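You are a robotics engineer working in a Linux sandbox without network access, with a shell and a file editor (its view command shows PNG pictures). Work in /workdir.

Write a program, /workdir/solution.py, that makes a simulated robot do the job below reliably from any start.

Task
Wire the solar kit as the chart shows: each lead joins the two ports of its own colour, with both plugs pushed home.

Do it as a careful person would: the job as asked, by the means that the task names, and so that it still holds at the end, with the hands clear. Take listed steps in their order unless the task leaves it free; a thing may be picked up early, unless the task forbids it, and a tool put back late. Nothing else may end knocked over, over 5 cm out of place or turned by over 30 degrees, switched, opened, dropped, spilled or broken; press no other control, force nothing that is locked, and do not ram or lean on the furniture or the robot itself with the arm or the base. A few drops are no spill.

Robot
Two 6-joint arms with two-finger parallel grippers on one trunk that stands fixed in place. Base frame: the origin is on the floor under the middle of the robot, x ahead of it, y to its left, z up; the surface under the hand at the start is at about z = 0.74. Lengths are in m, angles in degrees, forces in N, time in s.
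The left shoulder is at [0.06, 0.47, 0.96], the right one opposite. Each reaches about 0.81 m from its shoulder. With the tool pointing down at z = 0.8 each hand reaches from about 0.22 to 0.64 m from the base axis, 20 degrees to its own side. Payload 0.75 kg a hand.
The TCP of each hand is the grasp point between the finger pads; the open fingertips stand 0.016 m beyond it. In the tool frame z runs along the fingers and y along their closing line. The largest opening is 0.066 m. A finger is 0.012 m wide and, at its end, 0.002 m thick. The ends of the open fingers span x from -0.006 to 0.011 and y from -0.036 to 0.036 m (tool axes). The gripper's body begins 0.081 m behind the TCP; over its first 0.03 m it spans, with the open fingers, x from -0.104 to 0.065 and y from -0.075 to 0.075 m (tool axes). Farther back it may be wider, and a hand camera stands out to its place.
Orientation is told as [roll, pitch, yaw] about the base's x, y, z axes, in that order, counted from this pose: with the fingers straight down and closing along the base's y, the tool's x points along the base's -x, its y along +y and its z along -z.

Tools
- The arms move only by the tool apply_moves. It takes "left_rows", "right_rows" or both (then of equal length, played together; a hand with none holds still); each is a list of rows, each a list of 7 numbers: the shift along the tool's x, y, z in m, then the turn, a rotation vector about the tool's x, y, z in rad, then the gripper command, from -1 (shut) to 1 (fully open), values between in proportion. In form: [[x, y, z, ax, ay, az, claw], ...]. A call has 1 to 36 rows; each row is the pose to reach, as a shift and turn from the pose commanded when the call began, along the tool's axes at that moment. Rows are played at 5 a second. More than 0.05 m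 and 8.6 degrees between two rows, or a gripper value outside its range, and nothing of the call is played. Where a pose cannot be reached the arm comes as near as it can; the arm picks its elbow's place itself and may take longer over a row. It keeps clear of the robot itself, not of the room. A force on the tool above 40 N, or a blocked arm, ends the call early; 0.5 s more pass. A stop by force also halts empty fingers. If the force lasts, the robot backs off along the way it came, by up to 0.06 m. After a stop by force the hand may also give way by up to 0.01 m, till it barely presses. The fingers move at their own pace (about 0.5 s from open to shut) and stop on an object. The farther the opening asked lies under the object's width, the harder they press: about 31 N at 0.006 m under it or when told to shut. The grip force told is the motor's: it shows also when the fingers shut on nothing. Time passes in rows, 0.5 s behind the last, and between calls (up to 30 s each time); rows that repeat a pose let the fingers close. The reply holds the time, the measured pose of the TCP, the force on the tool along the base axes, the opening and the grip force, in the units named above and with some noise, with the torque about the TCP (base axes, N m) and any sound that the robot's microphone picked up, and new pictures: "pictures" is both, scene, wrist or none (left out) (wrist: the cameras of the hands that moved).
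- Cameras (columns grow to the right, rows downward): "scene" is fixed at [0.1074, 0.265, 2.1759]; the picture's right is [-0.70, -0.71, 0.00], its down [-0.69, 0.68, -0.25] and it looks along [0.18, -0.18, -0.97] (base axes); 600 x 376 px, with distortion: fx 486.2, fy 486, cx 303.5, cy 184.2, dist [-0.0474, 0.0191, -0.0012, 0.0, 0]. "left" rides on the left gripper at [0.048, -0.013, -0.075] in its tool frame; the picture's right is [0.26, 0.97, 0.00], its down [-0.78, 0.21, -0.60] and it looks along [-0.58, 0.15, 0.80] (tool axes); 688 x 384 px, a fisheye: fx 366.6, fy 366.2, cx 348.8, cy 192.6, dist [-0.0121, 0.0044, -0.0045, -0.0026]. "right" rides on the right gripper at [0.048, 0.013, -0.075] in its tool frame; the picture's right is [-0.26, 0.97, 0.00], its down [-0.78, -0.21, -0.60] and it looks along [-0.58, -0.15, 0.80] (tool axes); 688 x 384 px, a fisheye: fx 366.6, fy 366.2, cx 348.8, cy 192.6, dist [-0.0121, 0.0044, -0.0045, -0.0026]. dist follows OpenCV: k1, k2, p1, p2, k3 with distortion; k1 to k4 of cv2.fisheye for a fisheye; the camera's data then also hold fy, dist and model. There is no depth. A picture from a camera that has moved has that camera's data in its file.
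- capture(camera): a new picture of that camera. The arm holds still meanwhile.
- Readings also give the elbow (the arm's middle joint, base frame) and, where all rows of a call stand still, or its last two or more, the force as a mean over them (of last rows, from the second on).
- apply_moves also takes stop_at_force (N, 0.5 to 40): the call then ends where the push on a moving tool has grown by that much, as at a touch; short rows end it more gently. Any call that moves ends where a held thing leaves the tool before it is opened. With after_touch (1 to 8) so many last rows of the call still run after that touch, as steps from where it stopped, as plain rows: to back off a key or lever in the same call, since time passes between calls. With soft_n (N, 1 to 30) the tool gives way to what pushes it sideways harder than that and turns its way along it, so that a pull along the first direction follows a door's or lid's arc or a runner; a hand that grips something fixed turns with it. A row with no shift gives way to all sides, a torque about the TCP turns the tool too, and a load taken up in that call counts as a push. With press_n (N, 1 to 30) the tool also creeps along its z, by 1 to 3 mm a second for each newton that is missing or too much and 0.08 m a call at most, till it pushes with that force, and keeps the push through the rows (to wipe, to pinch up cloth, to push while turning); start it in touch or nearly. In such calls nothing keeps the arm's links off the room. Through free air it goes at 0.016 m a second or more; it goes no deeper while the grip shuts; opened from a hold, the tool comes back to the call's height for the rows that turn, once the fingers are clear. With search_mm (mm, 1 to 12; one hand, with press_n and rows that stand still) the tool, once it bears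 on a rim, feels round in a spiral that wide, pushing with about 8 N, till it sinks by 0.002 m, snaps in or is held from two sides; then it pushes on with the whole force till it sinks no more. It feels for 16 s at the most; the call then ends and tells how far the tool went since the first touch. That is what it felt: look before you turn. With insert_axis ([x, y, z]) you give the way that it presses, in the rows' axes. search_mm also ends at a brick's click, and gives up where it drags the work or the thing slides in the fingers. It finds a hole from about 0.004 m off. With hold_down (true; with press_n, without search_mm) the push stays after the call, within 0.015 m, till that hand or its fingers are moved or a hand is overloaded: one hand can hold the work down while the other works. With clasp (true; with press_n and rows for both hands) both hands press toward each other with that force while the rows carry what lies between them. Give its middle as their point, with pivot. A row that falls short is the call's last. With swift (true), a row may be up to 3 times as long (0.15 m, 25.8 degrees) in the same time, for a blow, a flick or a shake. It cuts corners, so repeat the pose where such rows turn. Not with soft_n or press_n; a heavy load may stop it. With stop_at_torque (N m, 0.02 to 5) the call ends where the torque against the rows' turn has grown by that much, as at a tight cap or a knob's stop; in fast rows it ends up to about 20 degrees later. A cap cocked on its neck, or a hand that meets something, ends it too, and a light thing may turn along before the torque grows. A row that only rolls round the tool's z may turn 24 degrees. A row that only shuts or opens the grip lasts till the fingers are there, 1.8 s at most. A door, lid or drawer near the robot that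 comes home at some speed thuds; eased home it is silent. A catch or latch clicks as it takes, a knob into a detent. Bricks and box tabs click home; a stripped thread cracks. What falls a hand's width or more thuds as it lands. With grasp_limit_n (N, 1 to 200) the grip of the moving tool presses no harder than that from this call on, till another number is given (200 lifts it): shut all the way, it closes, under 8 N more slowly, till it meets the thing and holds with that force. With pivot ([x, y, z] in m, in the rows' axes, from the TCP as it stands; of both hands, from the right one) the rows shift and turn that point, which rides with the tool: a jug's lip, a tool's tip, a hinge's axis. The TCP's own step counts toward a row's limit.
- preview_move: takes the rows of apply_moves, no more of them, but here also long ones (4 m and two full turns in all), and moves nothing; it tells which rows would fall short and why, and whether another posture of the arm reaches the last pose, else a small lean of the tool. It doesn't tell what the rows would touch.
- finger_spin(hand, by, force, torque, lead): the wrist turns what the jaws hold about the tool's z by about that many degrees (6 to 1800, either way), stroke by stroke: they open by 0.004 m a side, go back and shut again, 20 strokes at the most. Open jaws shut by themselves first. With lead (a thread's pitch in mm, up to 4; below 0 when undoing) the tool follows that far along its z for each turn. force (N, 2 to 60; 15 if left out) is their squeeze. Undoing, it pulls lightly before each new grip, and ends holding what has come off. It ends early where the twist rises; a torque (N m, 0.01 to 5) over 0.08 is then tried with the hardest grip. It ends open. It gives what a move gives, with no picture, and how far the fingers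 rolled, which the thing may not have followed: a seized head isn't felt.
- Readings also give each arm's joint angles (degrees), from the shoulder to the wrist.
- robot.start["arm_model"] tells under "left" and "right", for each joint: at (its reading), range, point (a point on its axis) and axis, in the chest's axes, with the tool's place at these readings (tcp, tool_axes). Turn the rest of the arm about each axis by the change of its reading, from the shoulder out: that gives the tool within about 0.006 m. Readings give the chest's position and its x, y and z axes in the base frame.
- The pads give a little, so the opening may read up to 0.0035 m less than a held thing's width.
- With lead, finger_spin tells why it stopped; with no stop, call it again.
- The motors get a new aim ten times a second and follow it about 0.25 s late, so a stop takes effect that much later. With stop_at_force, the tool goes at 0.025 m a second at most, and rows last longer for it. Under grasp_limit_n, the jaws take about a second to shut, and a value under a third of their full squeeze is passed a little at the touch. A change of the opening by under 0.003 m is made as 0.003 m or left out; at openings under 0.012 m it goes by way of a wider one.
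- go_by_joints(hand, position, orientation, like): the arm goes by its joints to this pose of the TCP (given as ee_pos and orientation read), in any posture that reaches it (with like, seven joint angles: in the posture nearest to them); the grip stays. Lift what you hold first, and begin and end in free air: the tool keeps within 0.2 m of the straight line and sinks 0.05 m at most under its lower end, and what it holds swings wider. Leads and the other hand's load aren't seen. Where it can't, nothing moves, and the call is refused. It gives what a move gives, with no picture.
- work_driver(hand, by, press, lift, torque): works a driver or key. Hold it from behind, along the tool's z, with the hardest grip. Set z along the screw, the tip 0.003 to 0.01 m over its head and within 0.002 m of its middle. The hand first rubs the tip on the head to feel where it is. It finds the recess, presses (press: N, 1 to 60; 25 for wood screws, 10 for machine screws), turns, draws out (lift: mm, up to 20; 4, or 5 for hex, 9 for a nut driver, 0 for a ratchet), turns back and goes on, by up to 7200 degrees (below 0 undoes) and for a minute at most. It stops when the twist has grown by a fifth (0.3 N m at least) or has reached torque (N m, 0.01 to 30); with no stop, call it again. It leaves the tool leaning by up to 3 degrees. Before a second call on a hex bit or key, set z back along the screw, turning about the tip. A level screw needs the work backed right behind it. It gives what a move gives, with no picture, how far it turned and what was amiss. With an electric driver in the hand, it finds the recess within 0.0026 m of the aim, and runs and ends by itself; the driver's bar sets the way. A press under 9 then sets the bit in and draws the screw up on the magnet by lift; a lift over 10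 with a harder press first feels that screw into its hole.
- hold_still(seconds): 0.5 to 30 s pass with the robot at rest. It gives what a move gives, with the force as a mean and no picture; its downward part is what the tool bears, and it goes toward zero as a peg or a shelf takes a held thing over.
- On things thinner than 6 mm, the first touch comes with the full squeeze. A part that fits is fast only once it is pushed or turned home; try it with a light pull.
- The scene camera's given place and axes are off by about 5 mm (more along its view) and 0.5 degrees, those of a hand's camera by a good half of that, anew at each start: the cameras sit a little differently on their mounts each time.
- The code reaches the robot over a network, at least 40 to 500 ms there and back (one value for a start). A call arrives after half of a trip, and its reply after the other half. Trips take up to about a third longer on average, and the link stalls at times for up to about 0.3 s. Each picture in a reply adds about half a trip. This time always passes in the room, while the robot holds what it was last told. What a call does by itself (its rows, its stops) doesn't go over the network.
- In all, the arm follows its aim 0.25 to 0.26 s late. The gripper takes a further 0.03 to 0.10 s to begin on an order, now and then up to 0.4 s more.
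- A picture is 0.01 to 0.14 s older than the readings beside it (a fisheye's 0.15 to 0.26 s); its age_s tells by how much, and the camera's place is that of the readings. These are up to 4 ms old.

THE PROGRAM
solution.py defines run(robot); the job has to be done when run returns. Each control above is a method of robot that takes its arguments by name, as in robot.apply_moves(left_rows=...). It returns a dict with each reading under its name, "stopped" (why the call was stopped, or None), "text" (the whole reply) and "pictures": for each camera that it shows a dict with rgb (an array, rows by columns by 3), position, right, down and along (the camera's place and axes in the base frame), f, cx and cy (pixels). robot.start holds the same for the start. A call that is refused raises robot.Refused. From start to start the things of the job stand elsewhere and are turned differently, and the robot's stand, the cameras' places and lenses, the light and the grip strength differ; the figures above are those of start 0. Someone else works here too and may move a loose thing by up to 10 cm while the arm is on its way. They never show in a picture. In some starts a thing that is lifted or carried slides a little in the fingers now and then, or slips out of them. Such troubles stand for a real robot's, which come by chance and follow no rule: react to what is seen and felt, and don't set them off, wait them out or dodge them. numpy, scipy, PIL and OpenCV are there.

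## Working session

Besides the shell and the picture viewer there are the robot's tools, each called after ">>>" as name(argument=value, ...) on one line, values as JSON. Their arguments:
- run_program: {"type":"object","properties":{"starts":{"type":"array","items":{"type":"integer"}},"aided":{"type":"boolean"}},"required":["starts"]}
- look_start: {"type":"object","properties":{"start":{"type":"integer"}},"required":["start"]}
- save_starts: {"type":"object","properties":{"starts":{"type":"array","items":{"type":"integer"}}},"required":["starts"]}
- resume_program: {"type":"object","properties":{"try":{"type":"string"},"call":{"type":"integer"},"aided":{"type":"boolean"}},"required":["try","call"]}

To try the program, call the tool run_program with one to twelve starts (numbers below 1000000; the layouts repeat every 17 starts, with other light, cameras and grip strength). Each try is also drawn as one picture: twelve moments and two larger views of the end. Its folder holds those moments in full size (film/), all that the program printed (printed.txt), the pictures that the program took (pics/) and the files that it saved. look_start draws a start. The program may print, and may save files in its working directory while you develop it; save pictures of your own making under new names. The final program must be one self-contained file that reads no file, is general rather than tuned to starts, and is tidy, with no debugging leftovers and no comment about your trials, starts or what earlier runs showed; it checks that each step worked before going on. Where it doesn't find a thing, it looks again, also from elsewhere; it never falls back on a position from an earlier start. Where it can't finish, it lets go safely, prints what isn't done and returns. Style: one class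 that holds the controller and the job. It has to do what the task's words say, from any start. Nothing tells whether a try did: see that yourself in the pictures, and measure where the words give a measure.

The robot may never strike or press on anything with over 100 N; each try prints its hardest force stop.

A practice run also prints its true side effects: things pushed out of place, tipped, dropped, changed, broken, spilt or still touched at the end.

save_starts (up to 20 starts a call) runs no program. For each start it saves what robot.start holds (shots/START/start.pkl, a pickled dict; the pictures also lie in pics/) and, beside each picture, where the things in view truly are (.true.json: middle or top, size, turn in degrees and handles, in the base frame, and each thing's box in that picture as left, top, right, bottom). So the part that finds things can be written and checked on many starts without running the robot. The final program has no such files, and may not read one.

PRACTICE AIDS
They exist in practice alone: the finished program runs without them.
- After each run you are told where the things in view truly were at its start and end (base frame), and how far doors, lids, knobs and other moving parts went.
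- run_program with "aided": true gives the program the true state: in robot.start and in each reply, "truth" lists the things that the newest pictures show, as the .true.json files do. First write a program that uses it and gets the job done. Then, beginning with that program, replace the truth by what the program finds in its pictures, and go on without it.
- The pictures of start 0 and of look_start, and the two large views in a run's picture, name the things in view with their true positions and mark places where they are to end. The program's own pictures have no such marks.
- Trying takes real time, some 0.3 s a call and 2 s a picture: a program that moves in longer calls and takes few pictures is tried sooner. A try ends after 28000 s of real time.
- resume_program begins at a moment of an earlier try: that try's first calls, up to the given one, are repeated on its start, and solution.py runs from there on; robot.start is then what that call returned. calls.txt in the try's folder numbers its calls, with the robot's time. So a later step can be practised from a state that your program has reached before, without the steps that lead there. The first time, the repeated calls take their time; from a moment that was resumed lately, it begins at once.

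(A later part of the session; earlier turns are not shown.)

View /workdir/runs/027_start113/film.png

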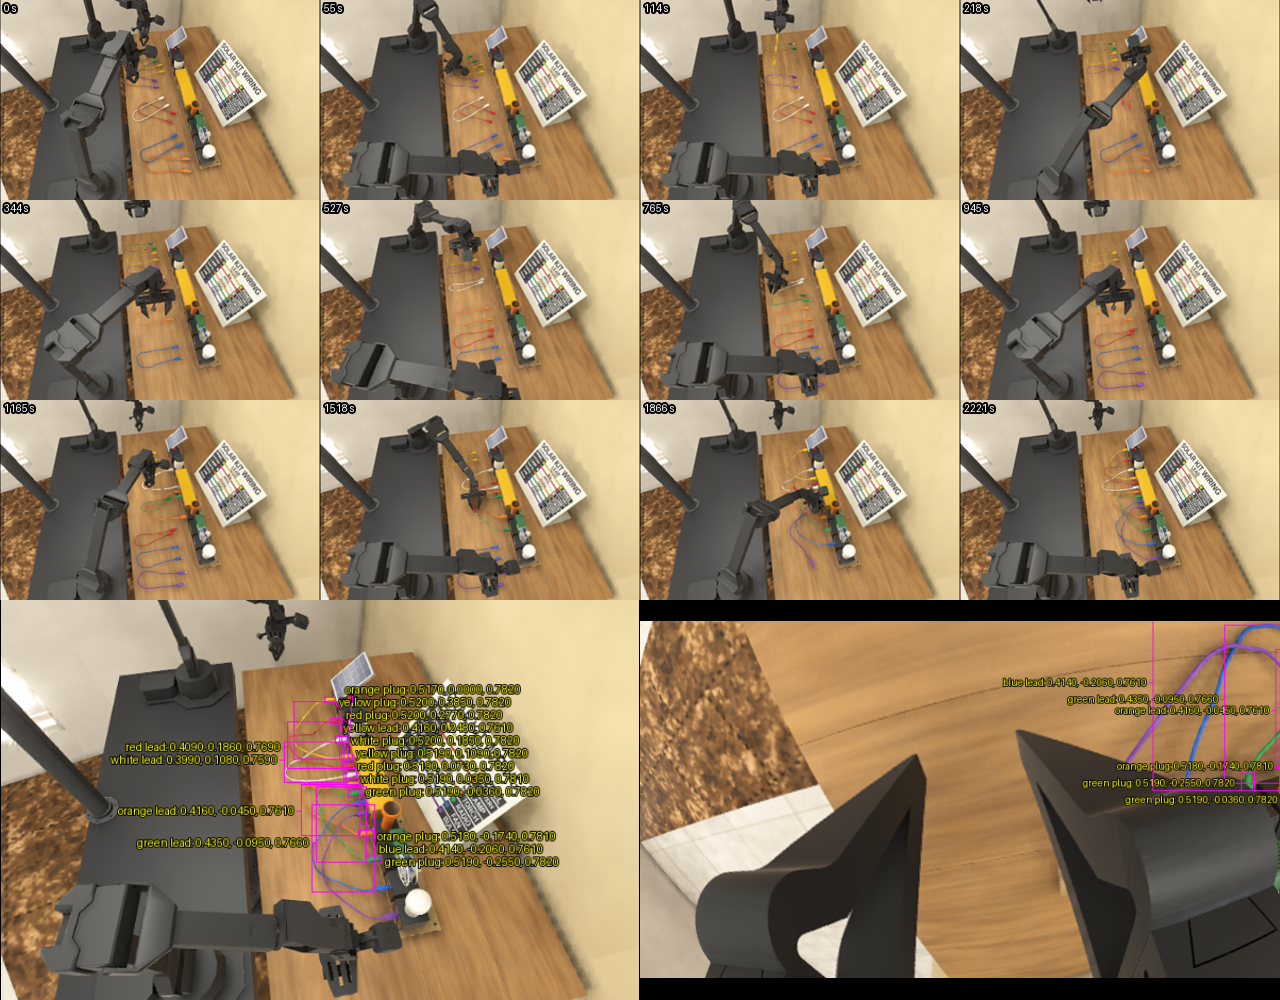

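```bash
cd /workdir && cat src/b_zjob.py
```

```text
    def survey_kit(self):
        """Look at the ports from many sides, which calibrates both arms, till all are known."""
        routes = {"left": STATIONS, "right": STATIONS[:1] + STATIONS[:0:-1]}
        for aside in (0.0, 0.025, -0.015):
            for stations in zip(*routes.values()):
                self.move({hand: [hand_pose((x, SIDE[hand] * (y + aside), z), lean,
                                            SIDE[hand] * yaw, SIDE[hand] * roll)]
                           for hand, (x, y, z, lean, yaw, roll) in zip(HANDS, stations)}, rest=2)
                for hand in HANDS:
                    self.look(hand, at_ports=True)
            sure = [port for colour in COLOURS for port in self.ports_of(colour) if port.seen > 1]
            if len(sure) == 2 * len(COLOURS):
                break
        if len(sure) < len(COLOURS):
            raise Trouble("the kit's ports were not found")
        self.plan_lanes(np.median([port.along for port in sure]))

    def plan_lanes(self, median):
        """Give each lead a lane on the table, in the order of the ports from the middle out."""
        pairs = [sorted(self.ports_of(colour), key=lambda port: abs(port.along - median))
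                 for colour in COLOURS if len(self.ports_of(colour)) == 2]
        self.middle = np.median([inner.along for inner, _ in pairs] or [median])
        taken = []
        for _, outer in sorted(pairs, key=lambda pair: abs(pair[1].along - self.middle)):
            side = np.sign(outer.along - self.middle)
            out = FIRST_LANE + LANE_WIDTH * taken.count(side)
            self.lanes[outer.colour] = self.middle + side * out
            self.whereabouts[outer.colour] = self.lane_place(self.lanes[outer.colour])[:3, 3]
            taken.append(side)

    def lane_place(self, along):
        """Where the plugs lie in a lane."""
        return self.face @ frame((-LANE_DEPTH, along, CORD_LYING - self.face[2, 3]))

    def ports_of(self, colour):
        """The two ports of a colour, from left to right."""
        ports = sorted((port for port in self.ports if port.colour == colour),
                       key=lambda port: -port.seen)
        return sorted(ports[:2], key=lambda port: -port.along)

    def home(self, port, roll=None):
        """The pose of a plug that is pushed home in a port."""
        return self.face @ turned(port.roll if roll is None else roll, at=(-BODY[0], port.along, 0))

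    def seated(self, colour):
        return [self.home(port) for port in self.ports_of(colour) if port.grip]

    # ------------------------------------------------------------ getting about

    def aloft(self, hand, pose):
        """The pose above this one in which a hand is clear of the table and the kit."""
        back, height = (0.09, CARRY_HEIGHT) if hand in self.held else (0.06, TRAVEL_HEIGHT)
        return nudged(pose, (min(self.face[0, 3] - back - pose[0, 3], 0), 0,
                             max(height - pose[2, 3], 0)))

    def make_room(self, hand, goals):
        other = HANDS[hand == "left"]
        if min(SIDE[hand] * (goal[1, 3] - self.goal[other][1, 3]) for goal in goals) < 0.38:
            self.park(other)

    def travel(self, hand, *goals):
        """Up, across and down to the goals, with the other hand out of the way."""
        self.make_room(hand, goals)
        self.lag[hand] = np.zeros(6)
        start = self.pose(hand)
        route = [shifted(start, z=-0.04)] if start[2, 3] < TABLE + 0.04 else []
        route += [self.aloft(hand, pose) for pose in (route[0] if route else start, goals[0])]
        self.stroke(hand, *self.reachable(hand, route), *goals,
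                    pace=0.027 if hand in self.held else 0.042)

    def approach(self, hand, grasp, opening):
        """Take the open fingers to a little short of a grasp."""
        self.opening[hand] = opening
        self.travel(hand, *self.reachable(hand, [shifted(grasp, z=-0.09)]), shifted(grasp, z=-0.05))
        self.settle(hand)

    def park(self, hand):
        self.travel(hand, hand_pose((0.35, SIDE[hand] * 0.5, 0.92), 0))

    # ------------------------------------------------------------ finding leads and plugs

    def sweep(self):
        """Look over the whole table with both hands, and trace the leads on it."""
        self.opening = dict.fromkeys(HANDS, FULL_OPENING)
        self.lag = {hand: np.zeros(6) for hand in HANDS}
        self.move({hand: self.reachable(hand, [raised(self.aloft(hand, self.goal[hand]), 0.02)])
                   for hand in HANDS}, pace=0.042)
        views, stations = [], list(zip(SWEEP, -np.flip(SWEEP)))
        for pair in stations[::1 if sum(goal[1, 3] for goal in self.goal.values()) < 0 else -1]:
            goals = {hand: self.reachable(hand, [hand_pose((0.35, y, 1.04), -15, -90 * SIDE[hand])])
                     for hand, y in zip(HANDS, pair)}
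            self.move(goals, pace=0.042, rest=2)
            views += [self.look(hand) for hand in HANDS]
        self.trace(views)

    def trace(self, views):
        places = table_places(np.zeros(2), 1.0, self.face[0, 3])
        labels = fused_labels(views, places)
        self.litter, self.leads = places[labels >= 0], {}
        for colour in self.lanes:
            anchors = [carried(home, SLEEVE_END) for home in self.seated(colour)]
            lead = len(anchors) < 2 and trace_lead(colour, places, labels, (anchors + [None])[0])
            if lead:
                self.leads[colour] = lead
                self.whereabouts[colour] = lead.points[lead.along < 0.01].mean(0)

    def scan(self, colour, slant):
        """Look down on where a lead's loose plugs last were, and tell those that are seen."""
        place, options = self.whereabouts[colour], []
        for hand, yaw, back in product(HANDS, (0, -20, 20, -40, 40), (0.07, 0.10, 0.04)):
            pose = shifted(hand_pose((*place[:2], LYING), 0, yaw), back, -SIDE[hand] * 0.02, -0.17)
            pose[0, 3] = np.clip(pose[0, 3], 0.26, self.face[0, 3] - 0.1)
            cost = abs(yaw - slant) / 100 + 8 * abs(back - 0.07) - SIDE[hand] * place[1]
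            options.append((self.margin(hand, pose) < 3, cost, hand, pose))
        *_, hand, pose = min(options, key=lambda option: option[:2])
        self.opening[hand] = FULL_OPENING
        self.travel(hand, pose)
        plugs = find_plugs(self.look(hand), colour, self.face[0, 3], self.seated(colour))
        if plugs:
            self.whereabouts[colour] = np.mean([plug.pose[:3, 3] for plug in plugs], 0)
        return plugs

    def find(self, colour):
        """The loose plugs of a lead; where one is missing, it is sought from elsewhere."""
        wanted, found = 2 - len(self.seated(colour)), []
        for slant in (0, -30, 30):
            place, plugs = self.whereabouts[colour], self.scan(colour, slant)
            if np.linalg.norm(self.whereabouts[colour] - place) > 0.06:
                plugs = self.scan(colour, slant) or plugs
            found += [plug for plug in plugs
                      if all(distance(plug.pose, other.pose) > 0.012 for other in found)]
            if len(found) >= wanted:
                break
            if not found and slant == 0:
                self.sweep()
        return sorted(found, key=lambda plug: -plug.score)[:wanted]

    # ------------------------------------------------------------ laying leads out

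    def cord_grips(self, lead, whole):
        """The best ways to grip a cord: in its middle to move the whole lead, else near a plug."""
        amiss = np.abs(lead.along - (HALF_LEAD if whole else 0.08))
        near = np.flatnonzero(amiss < amiss.min() + 0.05)
        near = near[::1 + len(near) // 50]
        spots = cord_poses(lead.points, lead.points[near])
        costs = (300 if whole else 100) * amiss[near]
        costs += 0.25 * covered(spots, self.litter, 0.012, 0.012, 0.017)
        costs += 15 * covered(spots, self.bad_spots, 0.015, 0.015, 0.015)
        costs += 500 * (0.045 - distance_matrix(spots[:, :3, 3], lead.buried)).clip(0).sum(1)
        ways = np.array(list(product(range(-45, 46, 15), (0, -15, 15, -30, 30), (0, -12, 12))))
        costs = costs[:, None] - costs.min() + np.abs(ways) @ (0.08, 0.12, 0.3)
        for hand, yaw in product(HANDS, (-90, 90)):
            turns = [turned(yaw=180 * (abs(heading(spot) - yaw) > 90)) for spot in spots]
            grasps = (spots @ turns)[:, None] @ [cord_hold(*way) for way in ways]
            margin = self.margin_along(hand, shifted(grasps, z=-0.05), grasps)
            worth = np.where(margin > 2, np.minimum(margin, 10) - costs, -np.inf)
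            index, way = np.unravel_index(worth.argmax(), worth.shape)
            along, spot = lead.along[near[index]], spots[index]
            offsets = lead.points - spot[:3, 3]
            ahead = whole | (lead.along < along) & (np.linalg.norm(offsets, axis=1) < 0.03)
            course = np.angle(offsets[ahead].sum(0) @ (1, 1j, 0), deg=True)
            if worth.max() > -np.inf:
                yield Record(hand=hand, lead=lead, spot=spot, grasp=grasps[index, way],
                             pinch=turned(yaw=course, at=spot[:3, 3]), worth=worth.max(),
                             length=HALF_LEAD + 0.025 if whole else along + 0.035)

    def carries(self, grip, places, costs):
        """Ways to lift a gripped cord and to draw its plugs down onto each of these places.

        The lead turns with the hand, which leans over only as far as its reach demands."""
        def steps(shares):
            return np.array([frame(grip.length * np.array([x, 0, z])) for x, z in shares])

        laying = shifted(places, 0.025 - 0.92 * grip.length, 0, 0.012)[:, None] @ steps(LAYING)
        pinches = np.hstack([[grip.pinch @ steps(LIFTING)] * len(places), laying])
        if grip.lead.anchor is not None:
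            offsets = pinches[..., :3, 3] - grip.lead.anchor
            taut = (np.linalg.norm(offsets, axis=-1) + grip.length - 0.035 - LEAD_REACH).clip(0)
            pinches[..., :3, 3] -= taut[..., None] * unit(offsets)
            costs = costs + 500 * taut[:, len(LIFTING):].max(1)
        leans = np.array(list(product(range(-60, 61, 12), range(-30, 31, 10))))
        holds = np.array([turned(*lean) for lean in leans]) @ inverse(grip.pinch) @ grip.grasp
        poses = pinches[:, :, None] @ holds
        margin = self.margin(grip.hand, poses)
        worth = np.where(margin > 2, np.minimum(margin, 6) - np.hypot(*leans.T) / 4, -np.inf)
        for options, worths, cost in zip(poses, worth, costs):
            route = options[np.arange(len(options)), worths.argmax(1)]
            swing = np.abs(np.diff(self.posture(grip.hand, [grip.grasp, *route]), axis=0)).max()
            if worths.max(1).min() > -np.inf and swing < np.pi:
                yield Record(grip=grip, route=route,
                             worth=grip.worth + worths.max(1).mean() - cost - 2 * swing)

    def lane_carries(self, lead, urge=0):
        """Ways to take a whole lead to its lane or, while that cannot be, to a free one."""
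        lane = self.lanes[lead.colour]
        out = FIRST_LANE + LANE_WIDTH * np.arange(4)
        lanes = self.middle + np.r_[-out, 0, out]
        places = np.array([self.lane_place(along) for along in lanes])
        others = self.litter[KDTree(lead.points).query(self.litter)[0] > 0]
        now, amiss = lead.points[:, 1].mean(), np.abs(lanes - lane)
        taken = np.abs(lanes[:, None] - list(self.lanes.values())).min(1) < 0.01
        costs = (amiss > 0.01) * (90 - urge + 30 * taken + 60 * (np.abs(lanes - now) < 0.04))
        costs = costs + 40 * (amiss - abs(now - lane)) + 15 * len(lead.buried)
        costs += 0.5 * covered(places, others, HALF_LEAD, 0.03, 0.045)
        return [way for grip in self.cord_grips(lead, True)
                for way in self.carries(grip, places, costs)]

    def plug_carries(self, lead, port):
        """Ways to take one plug by its cord to a clear place, from which it can go to the port."""
        now = self.whereabouts[lead.colour]
        yaws = (0, -30, 30, -60, 60)
        places = np.array([turned(yaw=yaw, at=(x, y, CORD_LYING)) for yaw in yaws
                           for x in self.face[0, 3] - np.arange(0.09, 0.24, 0.025)
                           for y in np.arange(-0.55, 0.56, 0.02) if abs(y - now[1]) < 0.3])
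        costs = 0.25 * covered(places, self.litter, 0.045, 0.035, 0.03)
        costs += 30 * np.linalg.norm(places[:, :3, 3] - now, axis=1) + 8 * np.abs(places[:, 1, 0])
        for swing in (-15, 15):
            plugs = raised(places @ turned(yaw=swing), LYING - CORD_LYING)
            grips = self.direct_grips(plugs, port)
            costs -= np.max([grip.worth for grip in grips] + [np.full(len(places), -60)], 0) / 2
        if lead.anchor is not None:
            away = np.linalg.norm(places[:, :3, 3] - lead.anchor, axis=1)
            costs += 500 * (away - LEAD_REACH + 0.12).clip(0)
        best = costs.argsort()[:30]
        return [way for grip in self.cord_grips(lead, False)
                for way in self.carries(grip, places[best], costs[best])]

    def carry(self, way):
        """Pinch a cord on the table, lift it till its plugs hang free, and lay it down."""
        grip, hand, colour = way.grip, way.grip.hand, way.grip.lead.colour
        self.bad_spots = np.vstack([self.bad_spots, grip.spot[:3, 3]])
        self.make_room(hand, way.route)
        self.approach(hand, grip.grasp, CORD_OPENING)
        places = table_places(grip.spot[:3, 3], 0.018, self.face[0, 3], 0.001)
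        points, seen = places[labels_at(self.look(hand), places) == LABEL[colour]], grip.spot
        if len(points) < 15:
            raise Trouble(f"the {colour} cord is not where it was")
        for _ in range(3):
            seen, = cord_poses(points, [seen[:3, 3]])
        across = grip.spot[:3, 1]
        grasp = nudged(grip.grasp, across * (across @ (seen - grip.spot)[:3, 3]))
        self.close_in(hand, raised(grasp, -0.001))
        if not 0.001 < self.reading[hand + "_opening"] < 0.005:
            raise Trouble(f"the fingers did not get the {colour} cord alone")
        self.held[hand] = Record(colour=colour, grasp=grasp)
        self.lag[hand] = np.zeros(6)
        lifting, (above, *laying, end) = np.split(way.route, [len(LIFTING)])
        for goals in (lifting, [above]):
            self.stroke(hand, *goals, pace=0.02)
            if self.reading[hand + "_opening"] < 0.001:
                raise Trouble(f"the {colour} cord has slipped out")
        self.move({hand: []}, rest=3)
        self.stroke(hand, *laying)
        self.settle(hand, 0.6)
        self.stroke(hand, end)
        self.let_go(hand)
        self.bad_spots = self.bad_spots[:-1]

    def is_in_lane(self, lead):
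        depth, along, _ = carried(inverse(self.lane_place(self.lanes[lead.colour])), lead.points).T
        plugs_ahead = np.median(depth[lead.along < 0.01]) > -0.08
        return plugs_ahead and np.percentile(np.abs(along), 95) < 0.07

    def in_the_way(self, lead):
        """The colours of the other leads that lie in this one's lane."""
< truncated lines 267-336 >
...       side = np.sign(self.lanes[ports[0].colour] - self.middle)
        pairs = list(zip(sorted(plugs, key=lambda plug: side * plug.pose[1, 3]),
                         sorted(ports, key=lambda port: side * port.along)))
        if len(pairs) == 2 and side * (pairs[1][1].along - pairs[0][0].pose[1, 3]) > 0.035:
            pairs.reverse()
        for plug, port in pairs:
            grips = [grip for grip in self.direct_grips(plug.pose, port) if grip.worth > -np.inf]
            if grips and plug.crowding < most_crowding and not self.shut_in(plug):
                return plug, port, max(grips, key=lambda grip: grip.worth)
        return None

    # ------------------------------------------------------------ handling a plug

    def close_in(self, hand, grasp):
        """Bring the open fingers down along their own line, ease off the table, and shut them."""
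        for back in (0.026, 0.010, 0):
            before = self.reading[hand + "_force"][2]
            self.stroke(hand, shifted(grasp, z=-back))
            self.settle(hand, 0.6)
        load = self.reading[hand + "_force"][2] - before
        if load > 6:
            self.play({hand: [raised(self.aim[hand], load / UPWARD_STIFFNESS)] * 2})
        self.set_fingers(hand, 0.0)

    def take(self, hand, plug, hold, askew=np.eye(4)):
        """Grip a plug by its sides. Tells whether it sits squarely between the fingers."""
        self.snapped = False
        self.close_in(hand, plug.pose @ askew @ hold)
        if self.reading[hand + "_opening"] < 0.003:
            raise Trouble(f"the fingers missed the {plug.colour} plug")
        if not 0.0115 < self.reading[hand + "_opening"] < 0.0145:
            self.set_fingers(hand, NARROW_OPENING)
            return False
        found = (inverse(plug.pose) @ self.pose(hand))[:3, 3] * (1, 0, 1)
        self.held[hand] = Record(colour=plug.colour, grasp=self.pose(hand),
                                 hold=hand_pose(found, lean_of(hold)))
        return True

    def pick(self, plug, grip):
        """Look at a lying plug from close by and grip it; one on its edge is gripped aslant."""
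        hand = grip.hand
        grasp = turned(yaw=heading(plug.pose) + grip.twist, at=plug.pose[:3, 3]) @ grip.hold
        self.approach(hand, grasp, NARROW_OPENING + 0.0004 * abs(grip.twist))
        seen = best_fit(self.look(hand), plug.colour, plug.pose, DOUBT_LYING,
                        propped(plug.pose, plug.eye), DOUBT_PROPPED)
        if seen.score < 0.5:
            raise Trouble(f"the {plug.colour} plug is not where it was")
        seen.pose = turned(yaw=heading(seen.pose), at=seen.pose[:3, 3])
        seen.pose[2, 3] = max(seen.pose[2, 3], LYING)
        for tilt in (0, -22, 22):
            askew = turned(tilt, 0, grip.twist, (0, 0, 0.003 * bool(tilt)))
            if not tilt or self.margin(hand, seen.pose @ askew @ grip.hold) > 0:
                if self.take(hand, seen, grip.hold, askew):
                    return
        raise Trouble(f"the {plug.colour} plug does not lie flat and free")

    def held_pose(self, hand):
        return self.pose(hand) @ inverse(self.held[hand].hold)

    def measure_hold(self, hand):
        """Look how the plug sits in the fingers."""
        held = self.held[hand]
        if self.reading[hand + "_opening"] < 0.008:
            raise Trouble(f"the {held.colour} plug has slipped out")
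        view = self.look(hand, at_ports=True)
        square = hand_pose(held.hold[:3, 3] * (1, 0, 1), lean_of(held.hold))
        plug = fit_held(view, held.colour, self.pose(hand) @ inverse(square))
        hold = inverse(plug.pose) @ self.pose(hand)
        if not (plug.score > 0.5 and 22 < lean_of(hold) < 55
                and -0.005 < carried(hold, FINGERTIP)[0] < BODY[0]):
            raise Trouble(f"the {held.colour} plug has slipped")
        held.hold = hold

    def let_go(self, hand):
        """Open the fingers and draw them back along their own line."""
        self.set_fingers(hand, NARROW_OPENING)
        self.held.pop(hand, None)
        away = [shifted(self.pose(hand), z=-0.055), raised(self.pose(hand), 0.04)]
        self.move({hand: self.reachable(hand, away)[:1]}, pace=0.015, rest=1)

    def put_back(self, hand):
        """Take what a hand holds straight off the kit, and down to where it was picked up."""
        pose, grasp = self.pose(hand), self.held[hand].grasp
        self.stroke(hand, nudged(pose, (self.aloft(hand, pose) - pose)[:3, 3] * (1, 0, 0)))
        self.travel(hand, raised(grasp, 0.025))
        self.settle(hand)
        self.stroke(hand, raised(grasp, 0.004))
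        self.whereabouts[self.held[hand].colour] = grasp[:3, 3]

    # ------------------------------------------------------------ pushing a plug home

    def pin_at(self, hand, port):
        """How far the held pin is short of home, and how far across the port's axis."""
        x, *across = carried(inverse(self.home(port)) @ self.held_pose(hand), PIN_TIP) - PIN_TIP
        return -x, np.array(across)

    def holding(self, hand, port, short, across=(0, 0)):
        """The tool's pose that holds the plug there."""
        return shifted(self.home(port), -short, *across) @ self.held[hand].hold

    def press(self, hand, port, short, across, force, down=0):
        """Push along the pin, by aiming each soft joint as far on as that force bends it."""
        arm, aside = self.arm[hand], self.face[:3, 1]
        angles = solve_joints(arm, self.holding(hand, port, short, across))
        lever = levers(arm, angles, carried(self.held_pose(hand), PIN_TIP))
        load = self.face[:3, :3] @ (force, 0, -down)
        waist = lever[0] @ load
        excess = waist - np.clip(waist, -MOST_WAIST_TORQUE, MOST_WAIST_TORQUE)
        load -= aside * excess / (lever[0] @ aside)
        return self.move({hand: [tool_at(arm, angles + lever @ load / JOINT_STIFFNESS)]}, 0.008, 1)

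    def line_up(self, hand, port, aim):
        """Bring the pin into the port's mouth in ever shorter strokes."""
        for count, (short, share) in enumerate(APPROACH + 2 * APPROACH[-1:], 1):
            self.stroke(hand, self.holding(hand, port, short, aim), pace=0.009)
            self.settle(hand, share)
            short, across = self.pin_at(hand, port)
            if count >= len(APPROACH) and np.linalg.norm(across - aim) < 0.0013:
                break
        if short > 2 * PIN_DEPTH or np.linalg.norm(across - aim) > 0.003:
            raise Trouble(f"something holds the {port.colour} plug back")
        outward = (SIDE[hand] * 0.0008, 0)
        self.stroke(hand, self.holding(hand, port, PIN_DEPTH - 0.001, aim + outward))

    def push(self, hand, port, aim, patience):
        """Push ever harder till the plug snaps in. A pin on the rim gets only so much force.

        The fingers bear above the pin and would tip the plug's rear up, so they also press down."""
        start, (short, across) = None, self.pin_at(hand, port)
        level = across[1]
        for force in () if self.snapped else PUSH_FORCES:
            down = DOWN_SHARE * max(force - 10, 0) + DOWN_STIFFNESS * (across[1] - level)
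            steer = aim + (across - aim) * (0.5, -0.5) - (0, 0.0005)
            free = self.press(hand, port, short - 0.001, steer, force, down)
            before, (short, across) = short, self.pin_at(hand, port)
            start = short if start is None else start
            level = across[1] if force < 15 or before > PIN_DEPTH - 0.001 else level
            on_rim = force >= patience and short > max(PIN_DEPTH, start) - 0.002
            bound = before - short < 0.0004 and np.linalg.norm(self.reading[hand + "_force"]) > 34
            if self.snapped or not free or on_rim or bound or across[1] - aim[1] > 0.003:
                break
        self.press(hand, port, short, across, 0)
        return self.snapped

    def draw_out(self, hand, port):
        """Pull the held plug back, ever harder, till its pin is clear of the port."""
        for force in PULL_FORCES:
            self.press(hand, port, self.pin_at(hand, port)[0] + 0.003, (0, 0), -force)
            if self.reading[hand + "_opening"] < 0.008:
                break
            if self.pin_at(hand, port)[0] > 2 * PIN_DEPTH:
                port.grip, port.home, self.snapped = None, False, False
                return self.stroke(hand, self.holding(hand, port, 0.05), pace=0.015)
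        self.leave(hand, port)
        raise Trouble(f"the {port.colour} plug would not come out")

    def insert(self, hand, port):
        """Line the held plug up with the port and push it in; after a miss, try beside it."""
        held, misses = self.held[hand], []
        port.roll, _ = self.roll_for(hand, held.hold, port)
        for patience in (16, 16, 20, 20, 26, 26):
            before = self.holding(hand, port, 0.085)
            self.travel(hand, raised(shifted(before, 0.012), 0.02), raised(before, -0.01))
            self.settle(hand)
            self.measure_hold(hand)
            port.roll, worth = self.roll_for(hand, held.hold, port)
            if worth == -np.inf:
                raise Trouble(f"the {held.colour} plug sits badly in the fingers")
            aim = next_aim(misses)
            self.line_up(hand, port, aim)
            misses.append(self.pin_at(hand, port)[1])
            if self.push(hand, port, aim, patience) or self.pin_at(hand, port)[0] < PIN_DEPTH / 2:
                return self.leave(hand, port)
            self.draw_out(hand, port)
        raise Trouble(f"the {held.colour} plug did not find its hole")

    def leave(self, hand, port):
        """Let go of a plug in its port, and see that it stays. It may snap in only then."""
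        held = self.held[hand]
        port.grip = Record(hand=hand, hold=hand_pose(GRIP_POINT, lean_of(held.hold)),
                           grasp=held.grasp)
        self.let_go(hand)
        port.home = port.sure = self.snapped
        self.check(port)

    def fit_seated(self, port):
        """The plug in a port as a new picture shows it."""
        view, home = self.look(port.grip.hand), self.home(port)
        if any(np.linalg.norm(ring.place - carried(home, (BODY[0], 0, 0))) < 0.015
               for ring in find_rings(view, self.face)):
            self.whereabouts[port.colour] = shifted(home, -0.04)[:3, 3]
            port.grip, port.home = None, False
            raise Trouble(f"a {port.colour} plug has come out")
        started = [shifted(home, -0.005) @ turned(pitch=pitch) for pitch in (0, 8)]
        return best_fit(view, port.colour, home, DOUBT_SEATED, started, DOUBT_STARTED)

    def check(self, port):
        """Look whether a plug is in the port, and how deep; in doubt, look from farther off."""
        hand, home, plug = port.grip.hand, self.home(port), self.fit_seated(port)
        if plug.score < 0.5:
            self.stroke(hand, nudged(self.pose(hand), (-0.035, 0, 0.02)))
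            plug = max(plug, self.fit_seated(port), key=lambda fit: fit.score)
        short = -(inverse(home) @ plug.pose)[0, 3]
        port.home &= short < (0.006 if port.sure else 0.003) if plug.score > 0.5 else port.sure
        return Record(colour=port.colour, pose=shifted(home, -np.clip(short, 0, PIN_DEPTH)))

    def inspect(self, port):
        """Go to a seated plug and look at it."""
        self.approach(port.grip.hand, shifted(self.home(port) @ port.grip.hold, z=-0.005),
                      PORT_OPENING)
        return self.check(port)

    def push_again(self, port, afresh):
        """A plug that binds in its port is freed by a new grip, or else put in afresh."""
        plug, grip = self.inspect(port), port.grip
        port.grip = None
        square = self.take(grip.hand, plug, grip.hold)
        port.grip = grip
        if not square:
            self.let_go(grip.hand)
            raise Trouble(f"a cord is in the way of the {port.colour} plug")
        self.held[grip.hand].grasp = grip.grasp
        if self.push(grip.hand, port, np.zeros(2), 20) or not afresh:
            return self.leave(grip.hand, port)
        self.draw_out(grip.hand, port)
        self.insert(grip.hand, port)

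    # ------------------------------------------------------------ the job

    def advance(self, colour, setbacks):
        """Push one plug of a lead home or, where none can be taken, lay the lead better."""
        ports = [port for port in self.ports_of(colour) if not port.home]
        for port in ports:
            if port.grip:
                return self.push_again(port, afresh=setbacks % 2 == 0)
        plugs = self.find(colour) if setbacks % 4 != 3 else []
        choice = self.choose(plugs, ports, 0.2 + 0.15 * setbacks)
        if not choice or len(plugs) < len(ports) and not setbacks:
            return self.rearrange(ports[0], whole=len(ports) == 2 and setbacks % 3 != 1)
        plug, port, grip = choice
        self.pick(plug, grip)
        for mate in plugs:
            if mate is not plug:
                self.whereabouts[colour] = mate.pose[:3, 3]
        self.insert(grip.hand, port)

    def attempt(self, step, *arguments):
        """Do a step; if it goes wrong, set down what the hands hold and open them."""
        try:
            step(*arguments)
        except Trouble as trouble:
            print(trouble)
            for hand in HANDS:
                with suppress(Trouble):
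                    if hand in self.held and self.reading[hand + "_opening"] > 0.001:
                        self.put_back(hand)
                with suppress(Trouble):
                    if self.opening[hand] < CORD_OPENING:
                        self.let_go(hand)
            self.held.clear()

    def plugs_home(self, colour):
        return sum(port.home for port in self.ports_of(colour))

    def wire(self, colour):
        setbacks = 0
        for _ in range(10):
            before = self.plugs_home(colour)
            if before == 2:
                break
            self.attempt(self.advance, colour, setbacks)
            setbacks = 0 if self.plugs_home(colour) > before else setbacks + 1

    def wire_all(self):
        """Wire the leads from the middle out, look at every plug again, and mend what is amiss."""
        for _ in range(3):
            for colour in self.lanes:
                self.wire(colour)
            for port in sorted(self.ports, key=lambda port: port.along):
                if port.grip:
                    self.attempt(self.inspect, port)
            if all(self.plugs_home(colour) == 2 for colour in self.lanes):
                break

    def run(self):
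        self.attempt(self.survey_kit)
        if self.lanes:
            self.attempt(self.sort_leads)
            self.wire_all()
            for hand in HANDS:
                self.attempt(self.park, hand)
        left = [colour for colour in COLOURS if self.plugs_home(colour) < 2]
        print("Not wired: " + ", ".join(left) if left else "All leads are wired.")


def run(robot):
    SolarKitWiring(robot).run()
```

```bash
cd /workdir && ls runs/027_start113/pics | grep png | tail -22; ls runs/027_start113/pics | grep png | wc -l; sed -n 265,340p src/b_zjob.py
```

```text
917_right.png
919_left.png
920_right.png
923_left.png
924_right.png
926_left.png
927_right.png
930_left.png
939_right.png
942_left.png
955_right.png
958_left.png
972_right.png
975_left.png
988_left.png
989_right.png
991_left.png
992_right.png
994_left.png
995_right.png
997_left.png
998_right.png
415
    def in_the_way(self, lead):
        """The colours of the other leads that lie in this one's lane."""
        lane = self.lane_place(self.lanes[lead.colour])[None]
        return [other.colour for other in self.leads.values()
                if other is not lead and covered(lane, other.points, HALF_LEAD, 0.03, 0.045) > 30]

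    def sort_leads(self):
        """Lay each lead in its lane, so that no cord is later drawn over a loose plug."""
        tries = dict.fromkeys(self.lanes, 0)
        for _ in range(3 * len(self.lanes)):
            self.sweep()
            waiting = [lead for lead in self.leads.values()
                       if tries[lead.colour] < 5 and not self.is_in_lane(lead)]
            jams = [self.in_the_way(lead) for lead in waiting]
            ways = [way for lead in waiting for way in self.lane_carries(
                lead, max([50 / len(jam) ** 0.5 for jam in jams if lead.colour in jam] + [0]))]
            if not ways:
                break
            way = max(ways, key=lambda way: way.worth - 5 * tries[way.grip.lead.colour])
            tries[way.grip.lead.colour] += 1
            self.attempt(self.carry, way)

    def rearrange(self, port, whole):
        """Lay a lead, or one plug of it, so that a hand can take that plug to the port."""
        self.sweep()
        lead = self.leads.get(port.colour)
        if not lead:
            raise Trouble(f"the {port.colour} lead was not found")
        ways = self.lane_carries(lead) if whole else self.plug_carries(lead, port)
        if not ways:
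            raise Trouble(f"no hand can take the {port.colour} cord")
        self.carry(max(ways, key=lambda way: way.worth))
        self.sweep()

    # ------------------------------------------------------------ planning a plug's way

    def roll_for(self, hand, hold, port):
        """The roll about the pin that suits the arm best at a port, and its worth."""
        rolls = np.arange(-30, 31, 10)
        homes = np.array([self.home(port, roll) for roll in rolls])
        margin = self.margin_along(hand, shifted(homes, -0.085) @ hold, homes @ hold)
        pushing = joint_margin(self.arm[hand], self.posture(hand, shifted(homes, 0.015) @ hold))
        margin = np.minimum(margin, pushing)
        worth = np.where(margin > 3, np.minimum(margin, 12) - 0.15 * np.abs(rolls), -np.inf)
        return rolls[worth.argmax()], worth.max()

    def direct_grips(self, poses, port):
        """Grips that take plugs at these poses into the port. A plug gripped askew lines up."""
        grips = []
        for hand, lean in product(HANDS, LEANS):
            hold = hand_pose(GRIP_POINT, lean)
            _, onward = self.roll_for(hand, hand_pose(GRIP_POINT, lean - 2), port)
            for twist in (0, -9, 9) if onward > -np.inf else ():
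                grasp = poses @ turned(yaw=twist) @ hold
                margin = self.margin_along(hand, shifted(grasp, z=-0.05), grasp)
                worth = onward + np.minimum(margin, 10) - 0.15 * abs(lean - 44) - 0.4 * abs(twist)
                grips.append(Record(hand=hand, hold=hold, twist=twist,
                                    worth=np.where(margin > 2, worth, -np.inf)))
        return grips

    def shut_in(self, plug):
        """Whether the kit or a seated plug leaves the fingers no room at a lying plug."""
        behind = shifted(plug.pose, -0.02)[:2, 3]
        return carried(inverse(self.face), plug.pose[:3, 3])[0] > -0.018 or any(
            np.linalg.norm(shifted(self.home(port), -0.02)[:2, 3] - behind) < 0.035
            for port in self.ports if port.grip)

    def choose(self, plugs, ports, most_crowding):
        """A plug to take next, its port and its grip; None where no plug can be taken.

        The outer plug goes first only if its cord then keeps clear of the inner one."""
        side = np.sign(self.lanes[ports[0].colour] - self.middle)
        pairs = list(zip(sorted(plugs, key=lambda plug: side * plug.pose[1, 3]),
                         sorted(ports, key=lambda port: side * port.along)))
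        if len(pairs) == 2 and side * (pairs[1][1].along - pairs[0][0].pose[1, 3]) > 0.035:
            pairs.reverse()
```

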